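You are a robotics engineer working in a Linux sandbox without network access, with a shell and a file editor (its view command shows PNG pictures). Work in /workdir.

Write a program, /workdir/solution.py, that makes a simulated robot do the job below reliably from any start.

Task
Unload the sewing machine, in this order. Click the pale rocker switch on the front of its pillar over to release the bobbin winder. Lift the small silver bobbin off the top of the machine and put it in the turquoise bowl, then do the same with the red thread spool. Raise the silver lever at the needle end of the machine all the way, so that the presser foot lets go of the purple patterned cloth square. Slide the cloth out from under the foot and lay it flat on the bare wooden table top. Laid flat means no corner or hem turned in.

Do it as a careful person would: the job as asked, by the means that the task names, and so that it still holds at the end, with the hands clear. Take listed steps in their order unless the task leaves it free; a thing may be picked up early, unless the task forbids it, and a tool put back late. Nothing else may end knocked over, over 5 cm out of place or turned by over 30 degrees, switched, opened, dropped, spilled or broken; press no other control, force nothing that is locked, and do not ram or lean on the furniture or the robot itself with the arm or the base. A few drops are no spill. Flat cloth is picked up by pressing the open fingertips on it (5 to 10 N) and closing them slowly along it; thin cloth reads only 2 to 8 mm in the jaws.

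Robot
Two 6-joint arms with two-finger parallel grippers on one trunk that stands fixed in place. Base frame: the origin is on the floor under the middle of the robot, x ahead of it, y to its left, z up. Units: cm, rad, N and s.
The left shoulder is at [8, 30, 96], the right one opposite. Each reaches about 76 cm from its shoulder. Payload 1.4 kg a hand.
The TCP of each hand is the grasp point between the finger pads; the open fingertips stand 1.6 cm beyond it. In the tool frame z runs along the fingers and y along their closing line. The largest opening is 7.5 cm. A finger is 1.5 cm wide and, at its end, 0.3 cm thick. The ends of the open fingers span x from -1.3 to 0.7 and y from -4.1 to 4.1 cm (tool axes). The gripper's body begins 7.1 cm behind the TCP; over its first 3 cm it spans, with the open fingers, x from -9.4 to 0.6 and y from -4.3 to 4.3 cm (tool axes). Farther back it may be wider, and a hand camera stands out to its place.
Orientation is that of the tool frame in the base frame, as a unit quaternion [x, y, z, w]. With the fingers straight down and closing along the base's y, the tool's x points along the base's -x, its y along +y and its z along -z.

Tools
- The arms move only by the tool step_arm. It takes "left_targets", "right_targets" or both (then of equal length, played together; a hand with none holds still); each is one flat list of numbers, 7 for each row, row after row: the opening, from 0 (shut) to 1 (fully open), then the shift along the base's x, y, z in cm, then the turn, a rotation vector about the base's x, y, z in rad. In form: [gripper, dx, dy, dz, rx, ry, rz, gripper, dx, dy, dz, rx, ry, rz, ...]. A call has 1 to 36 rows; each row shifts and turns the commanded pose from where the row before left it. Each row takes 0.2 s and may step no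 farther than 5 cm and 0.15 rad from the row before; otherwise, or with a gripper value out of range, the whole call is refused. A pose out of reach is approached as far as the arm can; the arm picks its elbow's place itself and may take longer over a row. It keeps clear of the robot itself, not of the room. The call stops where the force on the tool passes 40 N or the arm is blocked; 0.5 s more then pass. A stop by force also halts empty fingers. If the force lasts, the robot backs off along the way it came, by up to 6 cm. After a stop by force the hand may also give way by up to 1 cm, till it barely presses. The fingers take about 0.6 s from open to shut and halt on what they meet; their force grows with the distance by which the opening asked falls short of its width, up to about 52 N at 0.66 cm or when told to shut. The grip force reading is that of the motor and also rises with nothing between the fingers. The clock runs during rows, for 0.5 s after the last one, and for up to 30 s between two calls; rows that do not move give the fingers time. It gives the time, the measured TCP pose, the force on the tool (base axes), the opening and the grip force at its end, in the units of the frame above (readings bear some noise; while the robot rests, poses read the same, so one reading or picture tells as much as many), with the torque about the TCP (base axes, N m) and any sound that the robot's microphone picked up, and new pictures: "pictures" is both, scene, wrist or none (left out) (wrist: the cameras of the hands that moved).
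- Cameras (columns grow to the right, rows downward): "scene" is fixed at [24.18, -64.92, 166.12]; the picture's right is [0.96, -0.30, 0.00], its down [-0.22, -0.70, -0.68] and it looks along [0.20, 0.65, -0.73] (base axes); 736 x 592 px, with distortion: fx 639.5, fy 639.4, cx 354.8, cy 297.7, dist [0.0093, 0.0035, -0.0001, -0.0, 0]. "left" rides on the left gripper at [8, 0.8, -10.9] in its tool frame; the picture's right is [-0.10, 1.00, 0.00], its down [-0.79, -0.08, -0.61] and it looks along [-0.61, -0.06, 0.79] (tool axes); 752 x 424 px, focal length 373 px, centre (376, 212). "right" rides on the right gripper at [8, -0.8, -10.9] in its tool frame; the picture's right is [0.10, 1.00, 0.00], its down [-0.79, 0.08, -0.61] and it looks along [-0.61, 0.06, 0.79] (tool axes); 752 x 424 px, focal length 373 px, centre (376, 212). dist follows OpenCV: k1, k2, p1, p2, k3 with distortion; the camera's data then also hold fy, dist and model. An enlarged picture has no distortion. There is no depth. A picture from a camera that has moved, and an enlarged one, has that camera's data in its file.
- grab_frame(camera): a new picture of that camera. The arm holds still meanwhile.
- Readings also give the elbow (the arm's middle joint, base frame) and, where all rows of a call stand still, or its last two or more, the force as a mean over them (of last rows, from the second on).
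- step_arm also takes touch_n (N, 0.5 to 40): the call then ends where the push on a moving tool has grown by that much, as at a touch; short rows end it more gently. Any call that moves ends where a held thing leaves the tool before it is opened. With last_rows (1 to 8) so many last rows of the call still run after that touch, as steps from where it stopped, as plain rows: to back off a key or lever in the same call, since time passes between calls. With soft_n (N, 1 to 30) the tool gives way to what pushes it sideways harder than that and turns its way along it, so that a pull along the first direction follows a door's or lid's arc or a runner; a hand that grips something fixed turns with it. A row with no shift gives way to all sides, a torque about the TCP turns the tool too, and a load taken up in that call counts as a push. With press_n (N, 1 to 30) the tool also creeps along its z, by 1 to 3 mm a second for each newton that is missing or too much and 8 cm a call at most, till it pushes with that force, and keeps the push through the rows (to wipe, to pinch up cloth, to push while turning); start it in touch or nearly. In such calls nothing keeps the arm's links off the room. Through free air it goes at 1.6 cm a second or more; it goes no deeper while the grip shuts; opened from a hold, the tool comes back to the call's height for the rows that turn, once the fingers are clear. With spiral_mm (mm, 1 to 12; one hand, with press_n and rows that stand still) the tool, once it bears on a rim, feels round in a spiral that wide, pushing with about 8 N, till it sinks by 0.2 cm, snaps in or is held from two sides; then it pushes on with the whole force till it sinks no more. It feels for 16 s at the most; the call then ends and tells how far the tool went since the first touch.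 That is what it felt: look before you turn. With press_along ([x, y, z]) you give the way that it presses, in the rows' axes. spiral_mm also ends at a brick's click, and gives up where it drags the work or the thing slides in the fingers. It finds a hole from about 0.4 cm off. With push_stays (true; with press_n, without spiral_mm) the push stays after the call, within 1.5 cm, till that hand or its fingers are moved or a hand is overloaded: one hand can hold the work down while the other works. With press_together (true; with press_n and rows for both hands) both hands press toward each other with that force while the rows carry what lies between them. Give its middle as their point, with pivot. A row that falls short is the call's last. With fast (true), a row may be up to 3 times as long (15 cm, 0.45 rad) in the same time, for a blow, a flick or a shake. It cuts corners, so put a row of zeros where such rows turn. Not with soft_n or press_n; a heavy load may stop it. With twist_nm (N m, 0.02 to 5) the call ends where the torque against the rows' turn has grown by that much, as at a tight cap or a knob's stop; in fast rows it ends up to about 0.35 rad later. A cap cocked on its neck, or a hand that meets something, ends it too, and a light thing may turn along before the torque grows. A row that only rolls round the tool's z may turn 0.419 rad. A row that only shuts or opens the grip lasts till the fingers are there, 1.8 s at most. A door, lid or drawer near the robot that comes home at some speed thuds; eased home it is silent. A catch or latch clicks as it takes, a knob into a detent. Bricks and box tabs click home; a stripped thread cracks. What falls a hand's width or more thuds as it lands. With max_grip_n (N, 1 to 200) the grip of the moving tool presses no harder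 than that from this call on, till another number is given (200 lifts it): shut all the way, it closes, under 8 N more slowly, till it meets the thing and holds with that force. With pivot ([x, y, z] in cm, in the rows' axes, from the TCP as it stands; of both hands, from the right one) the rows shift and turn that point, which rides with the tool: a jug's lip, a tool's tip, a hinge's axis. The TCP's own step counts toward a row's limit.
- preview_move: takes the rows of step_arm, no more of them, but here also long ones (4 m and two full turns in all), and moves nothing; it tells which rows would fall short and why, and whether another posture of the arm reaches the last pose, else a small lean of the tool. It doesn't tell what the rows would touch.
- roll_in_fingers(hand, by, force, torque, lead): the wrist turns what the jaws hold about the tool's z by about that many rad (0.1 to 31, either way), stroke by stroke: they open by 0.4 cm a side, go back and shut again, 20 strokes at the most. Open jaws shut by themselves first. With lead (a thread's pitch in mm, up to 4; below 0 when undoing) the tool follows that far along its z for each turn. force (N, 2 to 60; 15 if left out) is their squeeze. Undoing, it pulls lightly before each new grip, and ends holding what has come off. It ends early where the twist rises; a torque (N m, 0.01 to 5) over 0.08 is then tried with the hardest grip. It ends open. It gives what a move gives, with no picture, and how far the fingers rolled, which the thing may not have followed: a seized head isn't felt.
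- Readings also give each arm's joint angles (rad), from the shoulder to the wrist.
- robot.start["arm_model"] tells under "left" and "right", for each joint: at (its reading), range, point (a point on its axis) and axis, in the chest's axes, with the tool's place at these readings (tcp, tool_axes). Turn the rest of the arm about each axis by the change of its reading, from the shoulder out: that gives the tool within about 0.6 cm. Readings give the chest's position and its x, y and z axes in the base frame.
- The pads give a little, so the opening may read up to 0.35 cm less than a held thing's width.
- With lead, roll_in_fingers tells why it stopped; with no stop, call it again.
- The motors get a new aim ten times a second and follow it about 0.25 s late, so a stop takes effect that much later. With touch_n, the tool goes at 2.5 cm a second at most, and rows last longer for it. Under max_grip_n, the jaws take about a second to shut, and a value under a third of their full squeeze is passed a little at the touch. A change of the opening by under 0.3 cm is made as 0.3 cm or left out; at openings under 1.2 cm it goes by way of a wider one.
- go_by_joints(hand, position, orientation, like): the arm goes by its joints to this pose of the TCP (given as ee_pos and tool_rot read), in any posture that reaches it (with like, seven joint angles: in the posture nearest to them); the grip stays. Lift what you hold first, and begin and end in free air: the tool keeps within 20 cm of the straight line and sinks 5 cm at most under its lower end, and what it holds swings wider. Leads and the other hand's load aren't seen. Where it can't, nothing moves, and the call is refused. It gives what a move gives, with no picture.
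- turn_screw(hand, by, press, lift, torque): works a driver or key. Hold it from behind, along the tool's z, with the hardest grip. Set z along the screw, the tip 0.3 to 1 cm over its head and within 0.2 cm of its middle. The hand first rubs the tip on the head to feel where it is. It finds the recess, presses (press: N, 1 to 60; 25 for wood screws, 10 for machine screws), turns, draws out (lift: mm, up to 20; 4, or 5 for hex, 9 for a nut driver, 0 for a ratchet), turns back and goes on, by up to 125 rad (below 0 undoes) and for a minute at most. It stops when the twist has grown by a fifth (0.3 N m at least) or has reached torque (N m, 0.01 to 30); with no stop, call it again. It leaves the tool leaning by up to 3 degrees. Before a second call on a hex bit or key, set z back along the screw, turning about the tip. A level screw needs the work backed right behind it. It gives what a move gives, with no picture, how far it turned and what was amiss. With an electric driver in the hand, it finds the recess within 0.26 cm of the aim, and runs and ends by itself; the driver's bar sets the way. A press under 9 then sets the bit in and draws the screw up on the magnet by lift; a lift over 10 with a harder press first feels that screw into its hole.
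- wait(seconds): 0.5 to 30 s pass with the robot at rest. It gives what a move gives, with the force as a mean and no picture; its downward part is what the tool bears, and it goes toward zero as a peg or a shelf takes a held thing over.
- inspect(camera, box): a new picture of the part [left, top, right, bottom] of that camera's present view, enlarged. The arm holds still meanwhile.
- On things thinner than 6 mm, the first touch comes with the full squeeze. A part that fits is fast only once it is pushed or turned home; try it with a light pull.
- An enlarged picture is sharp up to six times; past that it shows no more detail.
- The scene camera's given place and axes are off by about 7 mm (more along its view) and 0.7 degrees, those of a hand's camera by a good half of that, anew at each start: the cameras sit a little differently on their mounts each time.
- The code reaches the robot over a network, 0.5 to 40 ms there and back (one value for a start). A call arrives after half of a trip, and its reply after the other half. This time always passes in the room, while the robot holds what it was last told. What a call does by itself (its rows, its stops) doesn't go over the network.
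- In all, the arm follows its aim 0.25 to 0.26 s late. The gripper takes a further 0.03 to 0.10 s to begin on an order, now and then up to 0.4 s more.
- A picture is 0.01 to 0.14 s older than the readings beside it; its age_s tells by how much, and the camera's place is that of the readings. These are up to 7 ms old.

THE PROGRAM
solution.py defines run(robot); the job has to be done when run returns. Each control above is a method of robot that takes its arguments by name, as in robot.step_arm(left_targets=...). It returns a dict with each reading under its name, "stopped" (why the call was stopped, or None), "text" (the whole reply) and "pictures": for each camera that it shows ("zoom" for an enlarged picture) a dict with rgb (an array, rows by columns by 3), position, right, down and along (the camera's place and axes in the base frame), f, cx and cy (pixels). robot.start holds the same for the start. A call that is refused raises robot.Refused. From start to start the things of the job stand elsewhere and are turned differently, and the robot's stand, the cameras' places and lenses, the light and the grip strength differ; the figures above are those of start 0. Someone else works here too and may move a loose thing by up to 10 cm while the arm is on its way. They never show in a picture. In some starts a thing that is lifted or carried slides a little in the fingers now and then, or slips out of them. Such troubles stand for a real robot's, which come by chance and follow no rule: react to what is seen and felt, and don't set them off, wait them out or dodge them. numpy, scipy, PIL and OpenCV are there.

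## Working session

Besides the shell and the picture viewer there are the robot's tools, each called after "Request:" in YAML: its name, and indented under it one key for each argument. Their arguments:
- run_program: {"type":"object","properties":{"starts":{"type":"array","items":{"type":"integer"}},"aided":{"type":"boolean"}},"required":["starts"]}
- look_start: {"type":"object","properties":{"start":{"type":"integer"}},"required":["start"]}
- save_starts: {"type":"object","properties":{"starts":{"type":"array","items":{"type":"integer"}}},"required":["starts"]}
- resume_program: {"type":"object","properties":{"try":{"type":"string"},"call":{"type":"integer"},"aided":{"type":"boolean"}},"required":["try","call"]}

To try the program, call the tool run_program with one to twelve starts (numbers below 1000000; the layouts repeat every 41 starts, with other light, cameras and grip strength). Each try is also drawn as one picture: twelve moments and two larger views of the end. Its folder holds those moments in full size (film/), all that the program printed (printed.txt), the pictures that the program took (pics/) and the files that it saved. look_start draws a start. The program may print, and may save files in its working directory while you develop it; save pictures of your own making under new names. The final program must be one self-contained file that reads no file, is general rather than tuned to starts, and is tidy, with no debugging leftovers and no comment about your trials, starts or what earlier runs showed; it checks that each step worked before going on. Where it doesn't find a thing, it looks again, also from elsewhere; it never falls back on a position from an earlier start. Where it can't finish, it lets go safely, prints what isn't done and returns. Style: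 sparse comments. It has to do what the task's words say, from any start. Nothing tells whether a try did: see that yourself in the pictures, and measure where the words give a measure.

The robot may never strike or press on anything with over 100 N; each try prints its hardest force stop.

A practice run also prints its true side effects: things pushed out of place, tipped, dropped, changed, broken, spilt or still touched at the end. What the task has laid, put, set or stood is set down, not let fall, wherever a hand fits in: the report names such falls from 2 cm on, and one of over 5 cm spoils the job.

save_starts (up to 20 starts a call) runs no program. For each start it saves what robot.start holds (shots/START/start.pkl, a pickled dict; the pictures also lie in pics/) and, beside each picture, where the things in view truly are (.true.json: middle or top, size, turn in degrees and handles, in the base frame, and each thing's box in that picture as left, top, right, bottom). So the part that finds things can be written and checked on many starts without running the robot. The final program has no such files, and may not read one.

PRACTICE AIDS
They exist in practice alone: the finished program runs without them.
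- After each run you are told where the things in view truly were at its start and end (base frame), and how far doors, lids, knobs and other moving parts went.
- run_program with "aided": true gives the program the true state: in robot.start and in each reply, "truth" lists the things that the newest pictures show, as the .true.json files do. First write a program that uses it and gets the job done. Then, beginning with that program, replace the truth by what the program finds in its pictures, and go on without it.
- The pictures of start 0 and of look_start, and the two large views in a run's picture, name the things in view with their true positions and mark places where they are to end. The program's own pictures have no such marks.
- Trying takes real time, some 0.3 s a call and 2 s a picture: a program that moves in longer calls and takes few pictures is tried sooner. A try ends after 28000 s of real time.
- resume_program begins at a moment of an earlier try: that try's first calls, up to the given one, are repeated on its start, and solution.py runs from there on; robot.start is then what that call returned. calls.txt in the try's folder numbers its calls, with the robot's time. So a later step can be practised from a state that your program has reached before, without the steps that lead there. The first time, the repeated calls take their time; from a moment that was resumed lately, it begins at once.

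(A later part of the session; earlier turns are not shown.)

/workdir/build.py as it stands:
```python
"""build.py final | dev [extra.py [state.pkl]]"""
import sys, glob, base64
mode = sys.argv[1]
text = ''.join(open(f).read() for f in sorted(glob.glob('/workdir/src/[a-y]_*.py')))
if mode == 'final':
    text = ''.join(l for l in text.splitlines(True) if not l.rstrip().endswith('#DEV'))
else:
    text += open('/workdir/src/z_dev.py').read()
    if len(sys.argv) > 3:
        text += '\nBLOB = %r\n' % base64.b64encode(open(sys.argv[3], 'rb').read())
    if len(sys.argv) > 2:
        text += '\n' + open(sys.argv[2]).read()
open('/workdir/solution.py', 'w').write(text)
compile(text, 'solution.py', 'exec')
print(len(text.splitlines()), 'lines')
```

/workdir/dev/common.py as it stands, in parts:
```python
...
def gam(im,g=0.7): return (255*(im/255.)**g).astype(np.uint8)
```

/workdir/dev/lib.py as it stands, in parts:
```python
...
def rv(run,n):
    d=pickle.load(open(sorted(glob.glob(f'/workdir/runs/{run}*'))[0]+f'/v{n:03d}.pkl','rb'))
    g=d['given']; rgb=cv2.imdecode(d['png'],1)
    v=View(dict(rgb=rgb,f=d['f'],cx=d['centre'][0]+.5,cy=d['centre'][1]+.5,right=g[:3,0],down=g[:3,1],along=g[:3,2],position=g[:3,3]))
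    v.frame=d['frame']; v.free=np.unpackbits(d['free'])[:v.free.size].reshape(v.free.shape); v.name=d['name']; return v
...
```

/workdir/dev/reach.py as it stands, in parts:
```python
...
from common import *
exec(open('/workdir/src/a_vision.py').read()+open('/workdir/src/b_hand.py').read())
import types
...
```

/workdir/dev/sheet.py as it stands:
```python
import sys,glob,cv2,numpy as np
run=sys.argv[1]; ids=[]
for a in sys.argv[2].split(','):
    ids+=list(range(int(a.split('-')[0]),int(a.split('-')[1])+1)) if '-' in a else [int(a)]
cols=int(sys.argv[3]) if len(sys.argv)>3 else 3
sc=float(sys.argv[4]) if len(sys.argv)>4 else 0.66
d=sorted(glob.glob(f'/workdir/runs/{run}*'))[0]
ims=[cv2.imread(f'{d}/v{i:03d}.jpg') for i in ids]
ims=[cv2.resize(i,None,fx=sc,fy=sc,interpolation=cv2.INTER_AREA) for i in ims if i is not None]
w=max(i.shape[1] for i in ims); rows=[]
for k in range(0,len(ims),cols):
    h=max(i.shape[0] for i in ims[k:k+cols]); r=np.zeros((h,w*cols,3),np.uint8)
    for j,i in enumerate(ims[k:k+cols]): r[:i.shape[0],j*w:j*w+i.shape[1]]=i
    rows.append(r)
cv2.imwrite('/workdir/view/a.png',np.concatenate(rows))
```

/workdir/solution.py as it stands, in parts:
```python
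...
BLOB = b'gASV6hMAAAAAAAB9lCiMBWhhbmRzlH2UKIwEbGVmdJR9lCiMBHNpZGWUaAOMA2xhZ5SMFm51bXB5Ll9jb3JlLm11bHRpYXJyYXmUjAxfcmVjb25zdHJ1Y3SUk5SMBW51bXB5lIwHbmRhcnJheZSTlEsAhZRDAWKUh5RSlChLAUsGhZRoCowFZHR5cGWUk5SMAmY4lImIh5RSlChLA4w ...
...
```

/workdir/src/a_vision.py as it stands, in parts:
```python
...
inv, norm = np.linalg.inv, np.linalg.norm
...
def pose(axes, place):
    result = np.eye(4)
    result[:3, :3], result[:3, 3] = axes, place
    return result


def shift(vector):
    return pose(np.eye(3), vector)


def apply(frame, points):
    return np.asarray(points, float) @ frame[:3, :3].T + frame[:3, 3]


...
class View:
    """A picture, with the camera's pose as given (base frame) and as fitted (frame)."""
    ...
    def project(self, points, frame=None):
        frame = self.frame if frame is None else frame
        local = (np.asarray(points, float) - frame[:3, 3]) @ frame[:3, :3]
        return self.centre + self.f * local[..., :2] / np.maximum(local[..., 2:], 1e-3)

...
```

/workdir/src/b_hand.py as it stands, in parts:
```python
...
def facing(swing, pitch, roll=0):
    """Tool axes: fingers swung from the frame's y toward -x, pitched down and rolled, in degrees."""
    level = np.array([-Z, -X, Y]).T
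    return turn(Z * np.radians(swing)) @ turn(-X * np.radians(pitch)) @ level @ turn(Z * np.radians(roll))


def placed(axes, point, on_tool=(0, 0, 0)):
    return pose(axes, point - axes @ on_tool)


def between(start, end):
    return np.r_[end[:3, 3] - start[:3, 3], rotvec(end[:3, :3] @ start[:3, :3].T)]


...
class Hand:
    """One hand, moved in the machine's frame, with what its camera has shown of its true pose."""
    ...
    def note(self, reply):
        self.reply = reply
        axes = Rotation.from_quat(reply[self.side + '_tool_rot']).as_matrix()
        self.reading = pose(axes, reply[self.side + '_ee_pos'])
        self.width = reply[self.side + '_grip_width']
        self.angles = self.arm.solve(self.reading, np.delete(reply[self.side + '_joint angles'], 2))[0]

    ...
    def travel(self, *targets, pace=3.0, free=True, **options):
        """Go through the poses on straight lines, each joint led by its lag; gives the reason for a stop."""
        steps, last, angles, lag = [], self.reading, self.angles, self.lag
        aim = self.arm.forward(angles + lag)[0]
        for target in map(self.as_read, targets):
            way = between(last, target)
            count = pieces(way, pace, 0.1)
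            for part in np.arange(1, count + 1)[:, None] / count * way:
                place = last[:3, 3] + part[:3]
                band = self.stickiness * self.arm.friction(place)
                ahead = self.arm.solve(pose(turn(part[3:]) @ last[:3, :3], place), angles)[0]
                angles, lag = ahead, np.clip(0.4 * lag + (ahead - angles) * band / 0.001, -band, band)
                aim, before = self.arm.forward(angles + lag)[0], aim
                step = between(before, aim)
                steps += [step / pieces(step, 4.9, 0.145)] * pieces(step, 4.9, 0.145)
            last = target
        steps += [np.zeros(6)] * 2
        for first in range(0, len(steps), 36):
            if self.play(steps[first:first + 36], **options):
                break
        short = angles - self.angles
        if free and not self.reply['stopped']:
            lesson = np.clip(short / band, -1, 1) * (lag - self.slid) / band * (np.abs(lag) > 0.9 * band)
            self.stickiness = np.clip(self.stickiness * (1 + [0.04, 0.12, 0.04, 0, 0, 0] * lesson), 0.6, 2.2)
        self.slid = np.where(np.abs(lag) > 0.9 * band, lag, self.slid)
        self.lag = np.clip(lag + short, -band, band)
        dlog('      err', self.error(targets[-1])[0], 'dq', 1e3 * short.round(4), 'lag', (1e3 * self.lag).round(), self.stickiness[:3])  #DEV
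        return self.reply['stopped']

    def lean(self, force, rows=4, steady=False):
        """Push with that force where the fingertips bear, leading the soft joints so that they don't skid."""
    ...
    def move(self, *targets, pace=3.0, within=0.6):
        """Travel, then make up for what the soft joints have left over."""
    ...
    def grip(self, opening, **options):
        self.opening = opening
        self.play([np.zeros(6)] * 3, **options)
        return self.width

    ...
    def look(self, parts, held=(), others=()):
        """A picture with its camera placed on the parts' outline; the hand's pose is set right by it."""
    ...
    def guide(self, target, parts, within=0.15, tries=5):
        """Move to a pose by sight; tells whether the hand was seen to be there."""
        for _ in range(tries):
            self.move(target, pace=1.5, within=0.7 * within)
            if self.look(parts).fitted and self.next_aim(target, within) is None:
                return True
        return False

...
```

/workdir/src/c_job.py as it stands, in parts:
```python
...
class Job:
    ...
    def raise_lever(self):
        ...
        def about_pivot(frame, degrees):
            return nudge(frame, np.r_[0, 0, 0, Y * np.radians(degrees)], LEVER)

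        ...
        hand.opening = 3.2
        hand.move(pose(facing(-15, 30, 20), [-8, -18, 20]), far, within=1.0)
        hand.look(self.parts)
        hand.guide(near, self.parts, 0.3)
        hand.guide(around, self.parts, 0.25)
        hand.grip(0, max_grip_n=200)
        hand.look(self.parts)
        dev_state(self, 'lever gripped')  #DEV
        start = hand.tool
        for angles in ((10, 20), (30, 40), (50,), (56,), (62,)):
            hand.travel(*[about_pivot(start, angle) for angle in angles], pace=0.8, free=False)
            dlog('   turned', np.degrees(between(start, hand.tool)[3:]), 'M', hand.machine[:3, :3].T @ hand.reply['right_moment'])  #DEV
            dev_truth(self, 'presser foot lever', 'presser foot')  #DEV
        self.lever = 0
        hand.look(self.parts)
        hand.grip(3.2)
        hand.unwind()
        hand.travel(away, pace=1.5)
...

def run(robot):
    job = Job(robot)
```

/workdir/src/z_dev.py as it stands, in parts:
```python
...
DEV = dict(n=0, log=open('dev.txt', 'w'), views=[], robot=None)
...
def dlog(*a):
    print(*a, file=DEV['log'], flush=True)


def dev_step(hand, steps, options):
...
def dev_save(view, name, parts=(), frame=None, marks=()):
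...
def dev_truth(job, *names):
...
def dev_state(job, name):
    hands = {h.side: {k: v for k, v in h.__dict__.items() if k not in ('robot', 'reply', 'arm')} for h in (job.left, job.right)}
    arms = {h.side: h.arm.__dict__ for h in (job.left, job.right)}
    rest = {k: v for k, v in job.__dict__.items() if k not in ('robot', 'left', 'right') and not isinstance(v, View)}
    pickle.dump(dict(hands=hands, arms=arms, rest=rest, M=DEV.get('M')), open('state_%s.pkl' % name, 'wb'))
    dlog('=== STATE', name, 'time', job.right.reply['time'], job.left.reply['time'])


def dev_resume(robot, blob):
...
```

Request:
resume_program:
  try: "019_start0"
  call: 75
  aided: true

```text
start 0: the program ran to its end; ended at 102 s after 24 calls; force stops 0; side effects: none; picture: runs/020_start0/film.png
truly, at the start (base frame, cm): bobbin winder clutch middle [69.9, -15.0, 95.0], turned to 16.0 degrees (shut 0.0, open 16.0); bobbin middle [73.9, -13.1, 101.2], turned -135.0 degrees; turquoise bowl middle [60.3, -26.8, 78.5], turned -53.0 degrees; red thread spool middle [68.6, -7.8, 102.4], turned -135.0 degrees; presser foot lever middle [53.4, 9.1, 90.3], turned to 50.0 degrees (shut 0.0, open 50.0); unsewn pot holder middle [55.2, 3.2, 81.8], its own corners [[45.9, 3.6, 81.9], [54.7, -5.6, 81.8], [64.3, 2.8, 81.8], [55.5, 12.0, 81.8]], 100% lying open; mending table top [40.3, 21.9, 76.0], turned -45.0 degrees; iron heat dial middle [44.9, 35.7, 83.9], turned to 0.0 degrees (shut 0.0, open 270.0); iron middle [43.8, 36.8, 83.6], turned -45.0 degrees; presser foot middle [56.3, 5.4, 83.7], slid to 1.2 (shut 0.0, open 1.2); thread tension knob middle [52.8, 2.6, 94.5], turned to 0.0 degrees (shut 0.0, open 240.0); iron cord middle [32.4, 59.9, 80.9];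 blue thread spool middle [70.7, -35.4, 78.2], turned -135.0 degrees; stitch length knob middle [69.4, -15.4, 89.0], turned to 0.0 degrees (shut 0.0, open 180.0); sewing machine middle [65.1, -4.2, 88.7], turned -45.0 degrees; iron plug middle [34.5, 67.0, 99.0], turned -45.0 degrees
truly, at the end (base frame, cm): bobbin winder clutch middle [69.9, -15.0, 95.1], turned to 0.0 degrees (shut 0.0, open 16.0); bobbin middle [58.7, -26.5, 77.0], turned -157.0 degrees; turquoise bowl middle [60.3, -26.8, 78.5], turned -53.0 degrees; red thread spool middle [61.0, -26.4, 78.5], turned -53.0 degrees; presser foot lever middle [52.9, 9.8, 92.0], turned to 0.0 degrees (shut 0.0, open 50.0); unsewn pot holder middle [55.3, 3.3, 81.8], its own corners [[45.9, 3.7, 81.9], [54.8, -5.6, 81.8], [64.4, 2.8, 81.8], [55.6, 12.1, 81.8]], 100% lying open; mending table top [40.3, 21.9, 76.0], turned -45.0 degrees; thread tension knob middle [52.9, 2.7, 94.5], turned to 0.0 degrees (shut 0.0, open 240.0); presser foot middle [56.4, 5.5, 84.9], slid to 0.0 (shut 0.0, open 1.2); sewing machine middle [65.1, -4.2, 88.7], turned -45.0 degrees; iron heat dial middle [44.9, 35.7, 83.9], turned to 0.0 degrees (shut 0.0, open 270.0); iron middle [43.8, 36.8, 83.6], turned -45.0 degrees; stitch length knob middle [69.5, -15.4, 89.0], turned to 0.0 degrees (shut 0.0, open 180.0); iron cord middle [32.4, 59.9, 80.9]; sewing machine flywheel middle [77.4, -16.6, 96.5], turned to 0.0 degrees (shut 0.0, open 360.0); creased tea towel middle [1.6, 47.9, 77.5], its own corners [[-20.4, 51.4, 77.5], [3.3, 27.7, 77.5], [21.7, 43.7, 77.5], [-2.0, 67.4, 77.5]], 100% lying open
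truly, parts that move: bobbin winder clutch turns from 0 (shut) to 16 (open) degrees: 16 at the start, -0 to 16 on the way, 0 at the end; presser foot lever turns from 0 (shut) to 50 (open) degrees: 50 at the start, -0 to 50 on the way, 0 at the end; iron heat dial turns from 0 (shut) to 270 (open) degrees: 0 at the start, 0 to 0 on the way, 0 at the end; presser foot slides from 0 (shut) to 12 (open) mm: 12 at the start, -0 to 12 on the way, 0 at the end; thread tension knob turns from 0 (shut) to 240 (open) degrees: 0 at the start, 0 to 0 on the way, 0 at the end; stitch length knob turns from 0 (shut) to 180 (open) degrees: 0 at the start, 0 to 0 on the way, 0 at the end; sewing machine flywheel turns from 0 (shut) to 360 (open) degrees: -0 at the start, -0 to -0 on the way, 0 at the end; sewing machine crank turns from 0 (shut) to 360 (open) degrees: -0 at the start, -0 to -0 on the way, 0 at the end
```

```bash
cd /workdir; grep -av "  err " runs/020_start0/dev.txt | cut -c1-170; python3 dev/sheet.py 020_start0 1,3,4,10,11,12 3 0.62
```

```text
t85.7 r 16 d [-11.63  35.35   1.88] 64  -> [-22.91  -5.42  13.81] pitch 4 w 3.18 g 0.0 F [ 1.65 -2.46  1.9 ] 
  look v1 q 0.63 moved [-0.35  0.33 -0.26] drift [-0.1   0.83  0.72] skew [-1.1  -1.69 -1.01] at [-23.26  -5.1   13.55]
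t87.5 r 6 d [ 4.85  0.18 -0.5 ] 2  -> [-20.2   -1.32  13.5 ] pitch 3 w 3.18 g 0.2 F [-0.03 -4.03  1.4 ] 
  look v2 q 0.59 moved [-0.09  0.1   0.04] drift [-0.19  0.93  0.76] skew [-1.17 -1.68 -1.09] at [-20.29  -1.22  13.54]
t89.0 r 4 d [ 2.46  0.22 -0.45] 1  -> [-18.78   0.66  13.05] pitch 3 w 3.18 g 0.1 F [-0.52 -4.39  1.8 ] 
t90.0 r 3 d [-0.29  0.08  0.79] 2  -> [-18.87   0.67  13.5 ] pitch 2 w 3.18 g 0.1 F [-0.38  2.05  0.4 ] 
  look v3 q 0.72 moved [ 0.03 -0.1   0.04] drift [-0.16  0.83  0.8 ] skew [-1.11 -1.72 -1.03] at [-18.84   0.56  13.54]
t91.4 r 3 d [0. 0. 0.] 0 {'max_grip_n': 200} -> [-18.88   0.6   13.57] pitch 2 w 0.96 g 51.7 F [1.18 2.49 0.7 ] 
  look v4 q 0.70 moved [-0.01 -0.01 -0.04] drift [-0.17  0.82  0.76] skew [-1.13 -1.66 -1.02] at [-18.89   0.59  13.53]
=== STATE lever gripped time 91.4 0
t93.2 r 6 d [-0.1   0.65  2.65] 20  -> [-19.27   0.45  14.57] pitch 13 w 0.96 g 51.3 F [-0.48 -1.63 -2.7 ] 
   turned [ 0.01 19.47 -0.74] M [ 0.16 -0.05 -0.11]
  TRUTH presser foot lever [-18.24   1.13  14.9 ] {'now': 30.4} 
  TRUTH presser foot [-13.01   0.57   8.2 ] {'now': 0.73} 
t95.0 r 6 d [-0.29  0.43  1.34] 20  -> [-19.57   0.38  15.71] pitch 23 w 0.96 g 52.6 F [-1.55 -7.16 -0.5 ] 
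   turned [-0.3  39.61 -0.65] M [ 0.25 -0.12 -0.15]
  TRUTH presser foot lever [-18.53   1.13  15.6 ] {'now': 10.8} 
  TRUTH presser foot [-13.01   0.57   8.6 ] {'now': 0.26} 
t96.3 r 4 d [-0.    0.16  0.84] 10  -> [-19.62   0.34  16.34] pitch 27 w 0.96 g 52.0 F [-0.5 -5.8 -0.8] 
   turned [-0.43 49.95 -0.3 ] M [ 0.22 -0.15 -0.17]
  TRUTH presser foot lever [-18.53   1.13  16.  ] {'now': 0.9} 
  TRUTH presser foot [-13.01   0.57   8.9 ] {'now': 0.02} 
t97.7 r 4 d [ 0.05 -0.05 -1.65] 7  -> [-19.55   0.39  16.3 ] pitch 28 w 0.96 g 51.6 F [ -3.98 -17.93   3.1 ] 
   turned [-0.82 51.59 -0.66] M [ 0.86 -1.48 -1.01]
  TRUTH presser foot lever [-18.53   1.13  16.  ] {'now': -0.0} 
  TRUTH presser foot [-13.01   0.57   8.9 ] {'now': -0.0} 
t99.0 r 4 d [0.14 0.31 3.07] 11  -> [-19.57   0.34  16.46] pitch 30 w 1.01 g 52.2 F [ -8.49 -13.38  -0.1 ] 
   turned [-1.5  54.21 -2.25] M [ 0.66 -3.1  -1.9 ]
  TRUTH presser foot lever [-18.53   1.13  16.  ] {'now': -0.0} 
  TRUTH presser foot [-13.01   0.57   8.9 ] {'now': -0.0} 
  look v10 q 0.79 moved [-0.2   0.38 -0.08] drift [-0.37  1.2   0.67] skew [-2.3  -1.07 -1.98] at [-19.77   0.72  16.37]
t100.5 r 3 d [0. 0. 0.] 0  -> [-21.46   0.65  16.9 ] pitch 31 w 3.15 g 0.1 F [ -4.8  -14.05   1.3 ] 
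t102.4 r 7 d [-4.8  -3.75  3.04] 17  -> [-20.71  -4.14  21.83] pitch 22 w 3.22 g 0.0 F [ 1.3   4.04 -0.6 ] 
  look v11 q 0.83 moved [ 0.02 -0.17  0.01] drift [-0.36  1.02  0.69] skew [-2.52 -0.78 -1.94] at [-20.69  -4.31  21.85]
  TRUTH presser foot lever [-18.53   1.27  16.  ] {'now': 0.0} 
  TRUTH presser foot [-13.01   0.71   8.9 ] {'now': 0.0} 
=== STATE lever time 102.4 0
```

View /workdir/view/a.png

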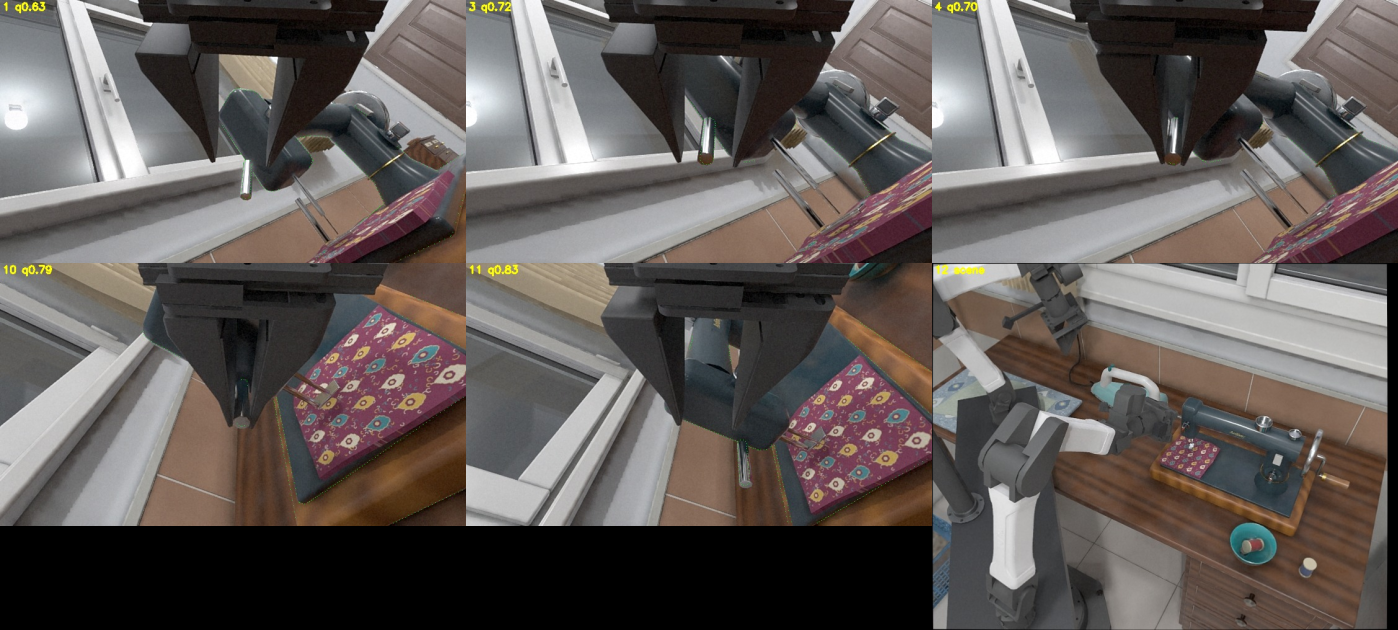

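```bash
cd /workdir; python3 - <<'E'
s=open('src/b_hand.py').read()
s=s.replace("        self.lag = np.clip(lag + short, -band, band)\n","        self.lag = 0 * lag if self.reply['stopped'] else np.clip(lag + short, -band, band) if free else lag + short\n")
open('src/b_hand.py','w').write(s)
s=open('src/c_job.py').read()
a=s.index("        start = hand.tool\n        for angles in"); b=s.index("def run(robot)")
s=s[:a]+'''        start, turned = hand.tool, 0
        for step in [self.lever - 4] + [4] * 8:
            hand.travel(*[about_pivot(start, turned + part * step) for part in (0.25, 0.5, 0.75, 1)], pace=0.8, free=False)
            turned, before = np.degrees(between(start, hand.tool)[4]), turned
            dlog('   turned', turned, 'M', hand.machine[:3, :3].T @ hand.reply['right_moment'])  #DEV
            if turned < before + 1.3:
                break
        hand.travel(hand.tool, free=False)
        self.lever = 0
        hand.grip(3.2)
        hand.travel(away, pace=1.5)
        hand.look(self.parts)
        dev_truth(self, 'presser foot lever', 'presser foot')  #DEV


'''+s[b:]
open('src/c_job.py','w').write(s)
E
cat > dev/x2.py <<'E'
def run(robot):
    job = dev_resume(robot, BLOB)
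    job.raise_lever()
    hand = job.right
    axes = facing(-10, 38)
    TOE = np.array([0.66, 0, 1.4])
    spot = np.array([-12.5, -5.5, 6.2])
    hand.opening = 4.5
    hand.move(placed(axes, spot + [-5, -8, 7], TOE), placed(axes, spot + [0, -2, 3], TOE))
    hand.look(job.parts)
    hand.guide(placed(axes, spot + Z * 1.2, TOE), job.parts, 0.3)
    dev_truth(job, 'unsewn pot holder')
    dev_state(job, 'cloth')
    hand.travel(placed(axes, spot, TOE), free=False)
    hand.lean(-Z * 3)
    hand.lean(-Z * 6, steady=True)
    hand.look(job.parts)
    rows = [v for w in np.linspace(4.5, 0, 14) for v in (float(w) / 7.5, 0, 0, 0, 0, 0, 0)] + [0] * 21
    hand.opening = 0
    hand.note(robot.step_arm(right_targets=rows, press_n=6, press_along=[0, 0, -1]))
    dev_step(hand, [np.zeros(6)], {})
    hand.look(job.parts)
    dev_truth(job, 'unsewn pot holder')
    hand.lean(Z * 0)
    hand.look(job.parts)
    for k in range(3):
        hand.travel(shift([0, -4, 0.3]) @ hand.tool)
        hand.look(job.parts)
        dev_truth(job, 'unsewn pot holder')
    hand.travel(shift([-8, 0, 8]) @ hand.tool)
    hand.look(job.parts)
    dev_truth(job, 'unsewn pot holder')
E
python3 build.py dev dev/x2.py runs/019_start0/state_spool.pkl
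```

```text
989 lines
```

Request:
resume_program:
  try: "019_start0"
  call: 75
  aided: true

```text
start 0: the program ran to its end; ended at 130 s after 47 calls; force stops 3, the hardest at 42 N; side effects: none; picture: runs/021_start0/film.png
truly, at the start (base frame, cm): bobbin winder clutch middle [69.9, -15.0, 95.0], turned to 16.0 degrees (shut 0.0, open 16.0); bobbin middle [73.9, -13.1, 101.2], turned -135.0 degrees; turquoise bowl middle [60.3, -26.8, 78.5], turned -53.0 degrees; red thread spool middle [68.6, -7.8, 102.4], turned -135.0 degrees; presser foot lever middle [53.4, 9.1, 90.3], turned to 50.0 degrees (shut 0.0, open 50.0); unsewn pot holder middle [55.2, 3.2, 81.8], its own corners [[45.9, 3.6, 81.9], [54.7, -5.6, 81.8], [64.3, 2.8, 81.8], [55.5, 12.0, 81.8]], 100% lying open; mending table top [40.3, 21.9, 76.0], turned -45.0 degrees; iron heat dial middle [44.9, 35.7, 83.9], turned to 0.0 degrees (shut 0.0, open 270.0); iron middle [43.8, 36.8, 83.6], turned -45.0 degrees; presser foot middle [56.3, 5.4, 83.7], slid to 1.2 (shut 0.0, open 1.2); thread tension knob middle [52.8, 2.6, 94.5], turned to 0.0 degrees (shut 0.0, open 240.0); iron cord middle [32.4, 59.9, 80.9]; blue thread spool middle [70.7, -35.4, 78.2], turned -135.0 degrees; stitch length knob middle [69.4, -15.4, 89.0], turned to 0.0 degrees (shut 0.0, open 180.0); sewing machine middle [65.1, -4.2, 88.7], turned -45.0 degrees; iron plug middle [34.5, 67.0, 99.0], turned -45.0 degrees
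truly, at the end (base frame, cm): bobbin winder clutch middle [69.0, -15.5, 95.1], turned to 0.0 degrees (shut 0.0, open 16.0); bobbin middle [58.7, -26.5, 77.0], turned -157.0 degrees; turquoise bowl middle [60.3, -26.8, 78.5], turned -53.0 degrees; red thread spool middle [61.0, -26.4, 78.5], turned -53.0 degrees; presser foot lever middle [50.6, 8.1, 91.9], turned to 3.5 degrees (shut 0.0, open 50.0); unsewn pot holder middle [53.3, 1.8, 81.8], its own corners [[44.0, 1.7, 81.9], [53.4, -7.1, 81.8], [62.4, 1.9, 81.8], [53.1, 10.6, 81.8]], 100% lying open; mending table top [40.3, 21.9, 76.0], turned -45.0 degrees; thread tension knob middle [50.9, 1.1, 94.5], turned to 0.6 degrees (shut 0.0, open 240.0); presser foot middle [54.3, 4.1, 84.8], slid to 0.08 (shut 0.0, open 1.2); sewing machine middle [63.6, -5.1, 88.7], turned -42.0 degrees; iron heat dial middle [44.9, 35.7, 83.9], turned to 0.0 degrees (shut 0.0, open 270.0); iron middle [43.8, 36.8, 83.6], turned -45.0 degrees; stitch length knob middle [68.6, -16.0, 89.0], turned to 0.0 degrees (shut 0.0, open 180.0); iron cord middle [32.4, 59.9, 80.9]; sewing machine flywheel middle [76.6, -16.8, 96.5], turned to 1.7 degrees (shut 0.0, open 360.0); creased tea towel middle [1.6, 47.9, 77.5], its own corners [[-20.4, 51.4, 77.5], [3.3, 27.7, 77.5], [21.7, 43.7, 77.5], [-2.0, 67.4, 77.5]], 100% lying open
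truly, parts that move: bobbin winder clutch turns from 0 (shut) to 16 (open) degrees: 16 at the start, 0 to 16 on the way, 0 at the end; presser foot lever turns from 0 (shut) to 50 (open) degrees: 50 at the start, 1.2 to 50 on the way, 3.5 at the end; iron heat dial turns from 0 (shut) to 270 (open) degrees: 0 at the start, 0 to 0 on the way, 0 at the end; presser foot slides from 0 (shut) to 12 (open) mm: 12 at the start, 0.3 to 12 on the way, 0.8 at the end; thread tension knob turns from 0 (shut) to 240 (open) degrees: 0 at the start, 0 to 2.3 on the way, 0.6 at the end; stitch length knob turns from 0 (shut) to 180 (open) degrees: 0 at the start, 0 to 0 on the way, 0 at the end; sewing machine flywheel turns from 0 (shut) to 360 (open) degrees: 0 at the start, 0 to 1.7 on the way, 1.7 at the end; sewing machine crank turns from 0 (shut) to 360 (open) degrees: 0 at the start, 0 to 0 on the way, 0 at the end
```

```bash
cd /workdir; grep -av "  err " runs/021_start0/dev.txt | sed -n '/lever gripped/,$p' | cut -c1-220
```

```text
=== STATE lever gripped time 93.6 0
t97.0 r 14 d [-0.58  0.66  3.48] 46  -> [-19.33   0.41  16.12] pitch 25 w 0.96 g 51.5 F [-1.15 -4.75 -0.8 ] 
   turned 45.43494708288311 M [ 0.21 -0.1  -0.16]
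t98.7 r 6 d [ 0.   -0.02  0.2 ] 3  -> [-19.3    0.41  16.28] pitch 26 w 0.96 g 51.9 F [-0.81 -3.83 -1.  ] 
   turned 48.37381102595896 M [ 0.16 -0.18 -0.22]
t100.4 r 6 d [ 0.01 -0.02  0.17] 3  -> [-19.29   0.41  16.32] pitch 27 w 0.96 g 52.2 F [-2.98 -5.9  -1.2 ] 
   turned 49.32406546418475 M [ 0.61 -0.96 -0.8 ]
t101.5 r 3 d [-0.14 -0.38 -1.1 ] 3  -> [-19.28   0.39  16.28] pitch 27 w 0.96 g 52.4 F [-1.72 -4.47  0.1 ] 
t102.8 r 3 d [0. 0. 0.] 0  -> [-19.57  -0.12  15.46] pitch 29 w 3.14 g 0.0 F [-2.07 -4.97  0.5 ] 
t104.7 r 7 d [-5.83 -1.88  3.87] 3  -> [-21.66  -4.82  19.84] pitch 25 w 3.17 g 0.1 F [ 0.95  3.69 -1.4 ] 
  look v5 q 0.88 moved [-0.05  0.28  0.  ] drift [-0.26  1.16  0.78] skew [-2.23 -0.76 -1.44] at [-21.71  -4.54  19.84]
  TRUTH presser foot lever [-18.53   1.13  15.9 ] {'now': 2.2} 
  TRUTH presser foot [-13.01   0.57   8.8 ] {'now': 0.05} 
t109.6 r 21 d [  4.47  -8.97 -10.06] 87  -> [-12.83  -8.09  10.69] pitch 38 w 4.46 g 0.0 F [-2.05 -6.81  1.8 ] 
  look v7 q 0.74 moved [ 0.18  0.13 -0.04] drift [-0.08  1.29  0.75] skew [ 0.43 -2.02 -1.72] at [-12.66  -7.96  10.66]
t111.0 r 4 d [ 1.09  1.2  -2.02] 3  -> [-12.63  -5.95   8.9 ] pitch 38 w 4.46 g 0.0 F [-1.58 -4.19  1.9 ] 
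t112.1 r 3 d [ 0.03 -0.03  0.48] 0  -> [-12.55  -5.99   8.98] pitch 38 w 4.46 g 0.0 F [-0.97 -1.71 -0.4 ] 
t113.2 r 3 d [-0.61 -0.09 -0.39] 1  -> [-12.7   -6.11   8.85] pitch 38 w 4.46 g 0.0 F [-0.51  1.76 -0.4 ] 
  look v8 q 0.60 moved [ 0.03  0.02 -0.05] drift [-0.05  1.31  0.7 ] skew [ 0.46 -2.11 -1.77] at [-12.66  -6.09   8.8 ]
  TRUTH unsewn pot holder [-12.23  -1.63   5.8 ] {'lies_open': 1.0, 'top_z': 82.2} [[-19.1, -8.1, 5.9], [-6.3, -8.3, 5.8], [-5.5, 4.4, 5.8], [-18.2, 4.7, 5.8]]
=== STATE cloth time 113.2 0
t114.4 r 3 d [-0.16  0.08 -1.93] 1  -> [-12.83  -6.08   8.26] pitch 37 w 4.46 g 0.1 F [-0.15 -5.73  5.5 ] 
t116.1 r 6 d [-1.45 -0.95 -2.33] 5  -> [-12.91  -6.02   8.18] pitch 37 w 4.46 g 0.1 F [-0.96 -9.56  8.4 ] 
t117.8 r 6 d [-1.57 -1.03 -2.19] 5 {'press_n': 6.0, 'press_along': [0.0, 0.0, -1.0]} -> [-12.92  -6.02   8.08] pitch 37 w 4.45 g 0.1 F [-1.38 -9.56 10.7 ] 
  look v10 q 0.68 moved [0.26 0.11 0.25] drift [0.21 1.42 0.94] skew [ 0.52 -2.65 -1.48] at [-12.67  -5.91   8.32]
t122.6 r 1 d [0. 0. 0.] 0  -> [-13.29  -5.97   8.32] pitch 37 w 0.22 g 51.9 F [ -2.99 -11.06   8.1 ] 
  look v11 q 0.61 moved [-0.27 -0.05  0.03] drift [-0.06  1.36  0.97] skew [-0.06 -2.78 -1.81] at [-13.56  -6.02   8.35]
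  TRUTH unsewn pot holder [-12.23  -1.63   5.8 ] {'lies_open': 1.0, 'top_z': 82.2} [[-19.1, -8.1, 5.9], [-6.3, -8.3, 5.8], [-5.5, 4.4, 5.8], [-18.2, 4.7, 5.8]]
t124.5 r 6 d [3.01 2.03 4.49] 10  -> [-13.57  -5.9    8.52] pitch 37 w 0.22 g 52.3 F [-1.96 -8.15  3.5 ] 
  look v13 q 0.62 moved [ 0.   -0.1  -0.17] drift [-0.06  1.27  0.8 ] skew [-0.04 -2.66 -1.81] at [-13.57  -6.     8.35]
t125.6 r 4 d [-2.35 -2.67  2.76] 3  -> [-13.7   -6.53   8.29] pitch 34 w 0.19 g 51.6 F [ -3.93 -23.31   4.3 ] stopped in row 3 (right hand): the force on the tool passed its limit at 42 N (the readings are from after the
   TEXT ['stops so far: 1, the hardest at 42 N', 'stopped in row 3 (right hand): the force on the tool passed its limit at 42 N (the readings are from after the stop); the commanded pose is now the measured one'] ['stopp
  look v14 q 0.61 moved [0.29 0.51 0.04] drift [0.23 1.78 0.84] skew [ 0.7 -2.1 -1.5] at [-13.41  -6.02   8.33]
  TRUTH unsewn pot holder [-12.19  -1.63   5.8 ] {'lies_open': 1.0, 'top_z': 82.2} [[-19.1, -8.0, 5.9], [-6.2, -8.2, 5.8], [-5.5, 4.4, 5.8], [-18.3, 4.7, 5.8]]
t126.8 r 4 d [-2.83 -3.    0.8 ] 1  -> [-13.34  -6.89   8.2 ] pitch 33 w 0.14 g 52.3 F [ -2.99 -18.49   1.2 ] stopped in row 3 (right hand): the force on the tool passed its limit at 42 N (the readings are from after the
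   TEXT ['stops so far: 2, the hardest at 42 N', 'stopped in row 3 (right hand): the force on the tool passed its limit at 42 N (the readings are from after the stop); the commanded pose is now the measured one'] ['stopp
  look v16 q 0.54 moved [0.15 0.52 0.14] drift [0.39 2.3  0.98] skew [ 0.79 -1.98 -1.2 ] at [-13.18  -6.37   8.34]
  TRUTH unsewn pot holder [-12.23  -1.7    5.8 ] {'lies_open': 1.0, 'top_z': 82.2} [[-19.1, -8.1, 5.9], [-6.3, -8.3, 5.8], [-5.6, 4.4, 5.8], [-18.4, 4.6, 5.8]]
t127.9 r 4 d [-2.85 -3.01  0.78] 1  -> [-13.56  -7.15   8.25] pitch 32 w 0.0 g 39.9 F [ -3.18 -13.96   3.2 ] stopped in row 3 (right hand): the force on the tool passed its limit at 42 N (the readings are from after the 
   TEXT ['stops so far: 3, the hardest at 42 N', 'stopped in row 3 (right hand): the force on the tool passed its limit at 42 N (the readings are from after the stop); the commanded pose is now the measured one'] ['stopp
  look v18 q 0.44 moved [0.09 0.02 0.16] drift [0.47 2.32 1.14] skew [ 0.67 -1.93 -1.24] at [-13.47  -7.13   8.41]
  TRUTH unsewn pot holder [-12.27  -1.76   5.8 ] {'lies_open': 1.0, 'top_z': 82.2} [[-19.1, -8.1, 5.9], [-6.2, -8.3, 5.8], [-5.6, 4.4, 5.8], [-18.3, 4.6, 5.8]]
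t129.8 r 6 d [-5.52  6.06  9.21] 1  -> [-21.06  -6.37  17.14] pitch 31 w 0.0 g 40.1 F [ 0.63  0.36 -1.2 ] 
  look v20 q 0.42 moved [-0.34  0.29 -0.06] drift [0.14 2.61 1.08] skew [ 0.8  -1.97 -1.23] at [-21.4   -6.08  17.08]
  TRUTH unsewn pot holder [-12.27  -1.76   5.8 ] {'lies_open': 1.0, 'top_z': 82.2} [[-19.1, -8.1, 5.9], [-6.2, -8.3, 5.8], [-5.6, 4.4, 5.8], [-18.3, 4.6, 5.8]]
```

```bash
cd /workdir; python3 dev/sheet.py 021_start0 8,10,11,14,12,17 2 0.9
```

```text
(no output)
```

View /workdir/view/a.png

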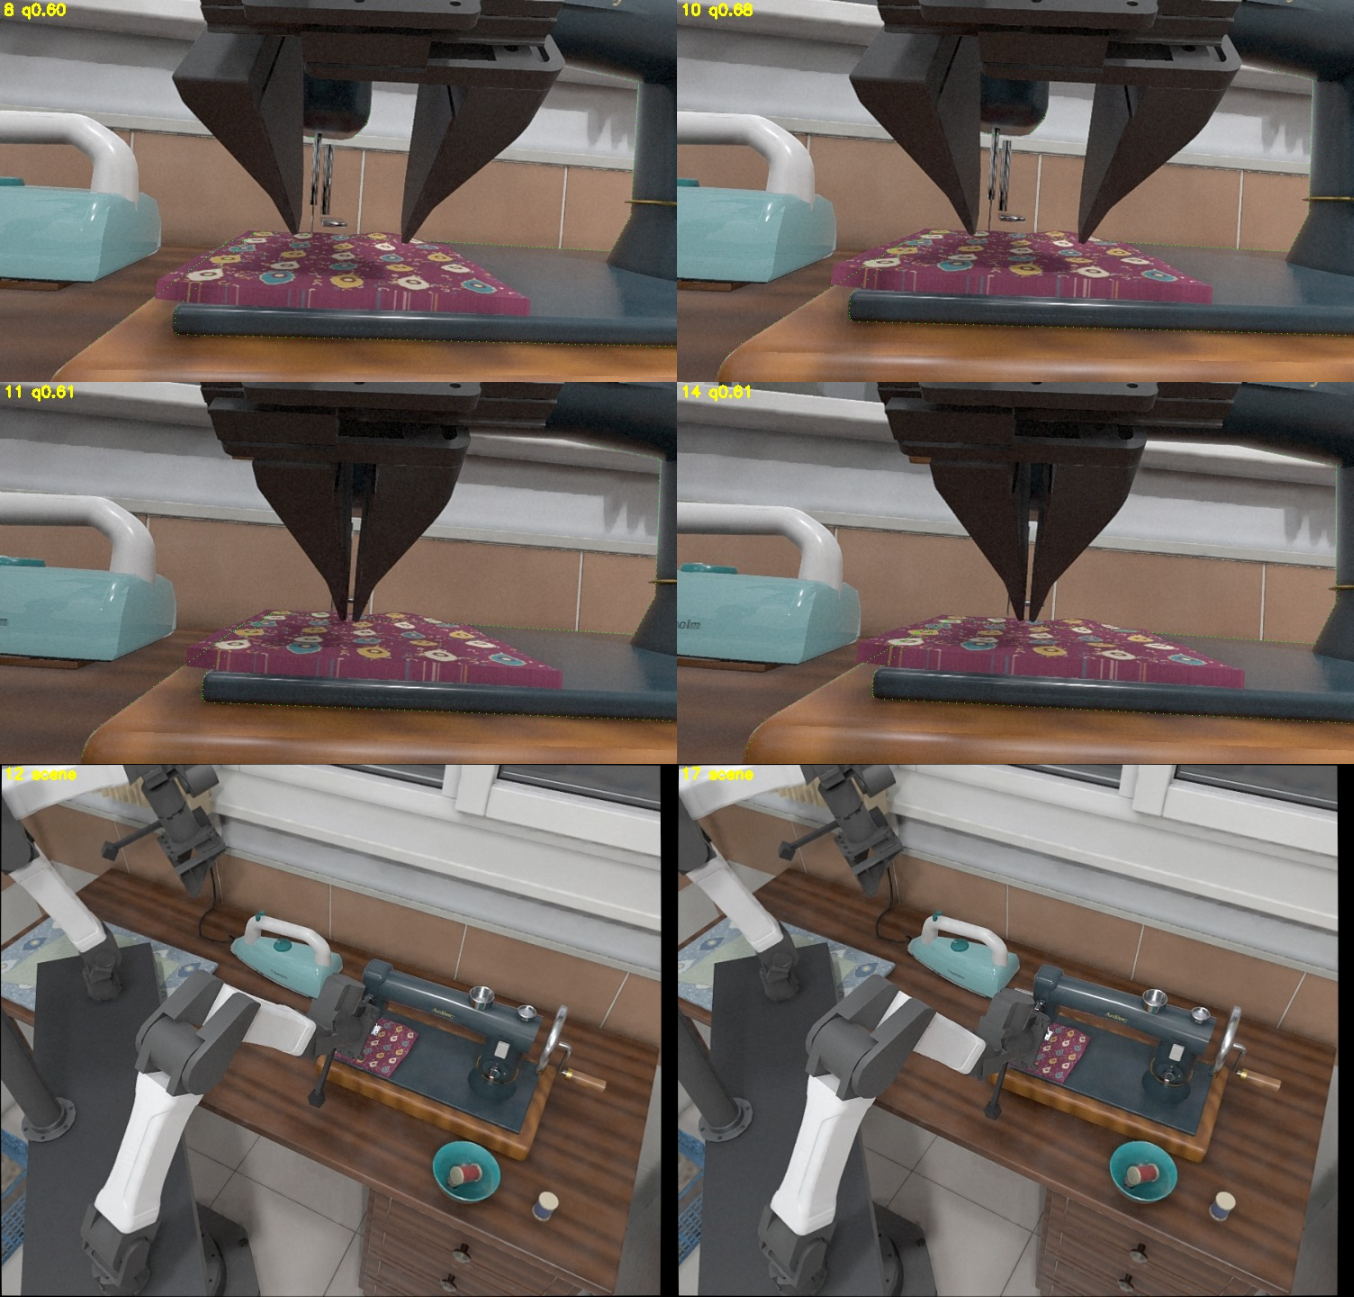

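```bash
cd /workdir; cat > dev/x3.py <<'E'
def run(robot):
    hand = Hand(robot, 'right')
    eye = np.array(robot.start['pictures']['scene']['position'])
    hand.move(shift(Z * 12) @ hand.tool, within=2)
    n = 0
    for place, axes, opening in (([38, -25, 112], facing(-90, 20, -50), 1.0), ([38, -25, 112], facing(-90, 20, -50), 5.0), ([38, -25, 112], facing(-90, 20, 40), 5.0), ([38, -25, 112], facing(-90, 20, 40), 1.0)):
        hand.opening = opening
        hand.move(pose(axes, place), within=2)
        hand.grip(opening)
        v = View(robot.grab_frame(camera='scene')['pictures']['scene'])
        c = v.project(apply(hand.reading, [-2, 0, -8]))
        p = robot.inspect(camera='scene', box=[int(c[0] - 130), int(c[1] - 105), int(c[0] + 130), int(c[1] + 105)])['pictures']['zoom']
        z = View(p)
        z.frame = inv(hand.reading) @ z.given
        dlog(hand.width, z.frame[:3, 3], z.f)
        dev_save(z, 'w%.1f' % hand.width)
E
python3 build.py dev dev/x3.py
```

```text
971 lines
```

Request:
run_program:
  starts: [0]
  aided: true

```text
start 0: the program ran to its end; ended at 15 s after 15 calls; force stops 0; side effects: none; picture: runs/022_start0/film.png
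truly, at the start (base frame, cm): bobbin winder clutch middle [69.9, -15.0, 95.0], turned to 16.0 degrees (shut 0.0, open 16.0); bobbin middle [73.9, -13.1, 101.2], turned -135.0 degrees; turquoise bowl middle [60.3, -26.8, 78.5], turned -53.0 degrees; red thread spool middle [68.6, -7.8, 102.4], turned -135.0 degrees; presser foot lever middle [53.4, 9.1, 90.3], turned to 50.0 degrees (shut 0.0, open 50.0); unsewn pot holder middle [55.2, 3.2, 81.8], its own corners [[45.9, 3.6, 81.9], [54.7, -5.6, 81.8], [64.3, 2.8, 81.8], [55.5, 12.0, 81.8]], 100% lying open; mending table top [40.3, 21.9, 76.0], turned -45.0 degrees; iron heat dial middle [44.9, 35.7, 83.9], turned to 0.0 degrees (shut 0.0, open 270.0); iron middle [43.8, 36.8, 83.6], turned -45.0 degrees; presser foot middle [56.3, 5.4, 83.7], slid to 1.2 (shut 0.0, open 1.2); thread tension knob middle [52.8, 2.6, 94.5], turned to 0.0 degrees (shut 0.0, open 240.0); iron cord middle [32.4, 59.9, 80.9]; blue thread spool middle [70.7, -35.4, 78.2], turned -135.0 degrees; stitch length knob middle [69.4, -15.4, 89.0], turned to 0.0 degrees (shut 0.0, open 180.0); sewing machine middle [65.1, -4.2, 88.7], turned -45.0 degrees; iron plug middle [34.5, 67.0, 99.0], turned -45.0 degrees
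truly, at the end (base frame, cm): bobbin winder clutch middle [69.9, -15.0, 95.0], turned to 16.0 degrees (shut 0.0, open 16.0); bobbin middle [73.9, -13.1, 101.2], turned -135.0 degrees; turquoise bowl middle [60.3, -26.8, 78.5], turned -53.0 degrees; red thread spool middle [68.6, -7.8, 102.4], turned -135.0 degrees; presser foot lever middle [53.4, 9.1, 90.3], turned to 50.0 degrees (shut 0.0, open 50.0); unsewn pot holder middle [55.2, 3.2, 81.8], its own corners [[45.9, 3.6, 81.9], [54.7, -5.6, 81.8], [64.3, 2.8, 81.8], [55.5, 12.0, 81.8]], 100% lying open; mending table top [40.3, 21.9, 76.0], turned -45.0 degrees; iron heat dial middle [44.9, 35.7, 83.9], turned to 0.0 degrees (shut 0.0, open 270.0); iron middle [43.8, 36.8, 83.6], turned -45.0 degrees; presser foot middle [56.3, 5.4, 83.7], slid to 1.2 (shut 0.0, open 1.2); thread tension knob middle [52.8, 2.6, 94.5], turned to 0.0 degrees (shut 0.0, open 240.0); iron cord middle [32.4, 59.9, 80.9]; iron plug middle [34.5, 67.0, 99.0], turned -45.0 degrees; stitch length knob middle [69.4, -15.4, 89.0], turned to 0.0 degrees (shut 0.0, open 180.0); sewing machine middle [65.1, -4.2, 88.7], turned -45.0 degrees; creased tea towel middle [1.6, 47.9, 77.5], its own corners [[-20.4, 51.4, 77.5], [3.3, 27.7, 77.5], [21.7, 43.7, 77.5], [-2.0, 67.4, 77.5]], 100% lying open
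truly, parts that move: bobbin winder clutch turns from 0 (shut) to 16 (open) degrees: 16 at the start, 16 to 16 on the way, 16 at the end; presser foot lever turns from 0 (shut) to 50 (open) degrees: 50 at the start, 50 to 50 on the way, 50 at the end; iron heat dial turns from 0 (shut) to 270 (open) degrees: 0 at the start, 0 to 0 on the way, 0 at the end; presser foot slides from 0 (shut) to 12 (open) mm: 12 at the start, 12 to 12 on the way, 12 at the end; thread tension knob turns from 0 (shut) to 240 (open) degrees: 0 at the start, 0 to 0 on the way, 0 at the end; stitch length knob turns from 0 (shut) to 180 (open) degrees: 0 at the start, 0 to 0 on the way, 0 at the end; sewing machine flywheel turns from 0 (shut) to 360 (open) degrees: -0 at the start, -0 to -0 on the way, -0 at the end
```

```bash
cd /workdir; grep -av "  err " runs/022_start0/dev.txt | cut -c1-150 | grep -av "^t"; cat > dev/t9.py <<'E'
import sys; sys.path.insert(0,'/workdir/dev')
from lib import *
ims=[]
for n in (1,2,3,4):
    v=rv('022_start0',n); w=float(v.name[1:])
    im=np.ascontiguousarray(gam(v.raw,0.55))
    def line(a,b,c): cv2.line(im,tuple(v.project(a).astype(int)),tuple(v.project(b).astype(int)),c,1)
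    for z in (0,-5,-10,-15):
        line([-10,0,z],[10,0,z],(0,255,0)); line([0,-5,z],[0,5,z],(255,255,0))
    for x in (-10,-5,0,5,10): line([x,0,2],[x,0,-15],(0,255,0))
    ims.append(im)
cv2.imwrite('/workdir/view/a.png',np.concatenate([np.concatenate(ims[:2],1),np.concatenate(ims[2:],1)])[...,::-1]); print(im.shape)
E
python3 dev/t9.py
```

```text
1.04 [  0.94 -60.99 -31.94] 1793.4
5.04 [  0.94 -61.08 -31.83] 1793.4
5.04 [-60.99  -0.8  -30.99] 1793.4
1.04 [-61.    -0.8  -30.99] 1793.4
(589, 736, 3)
```

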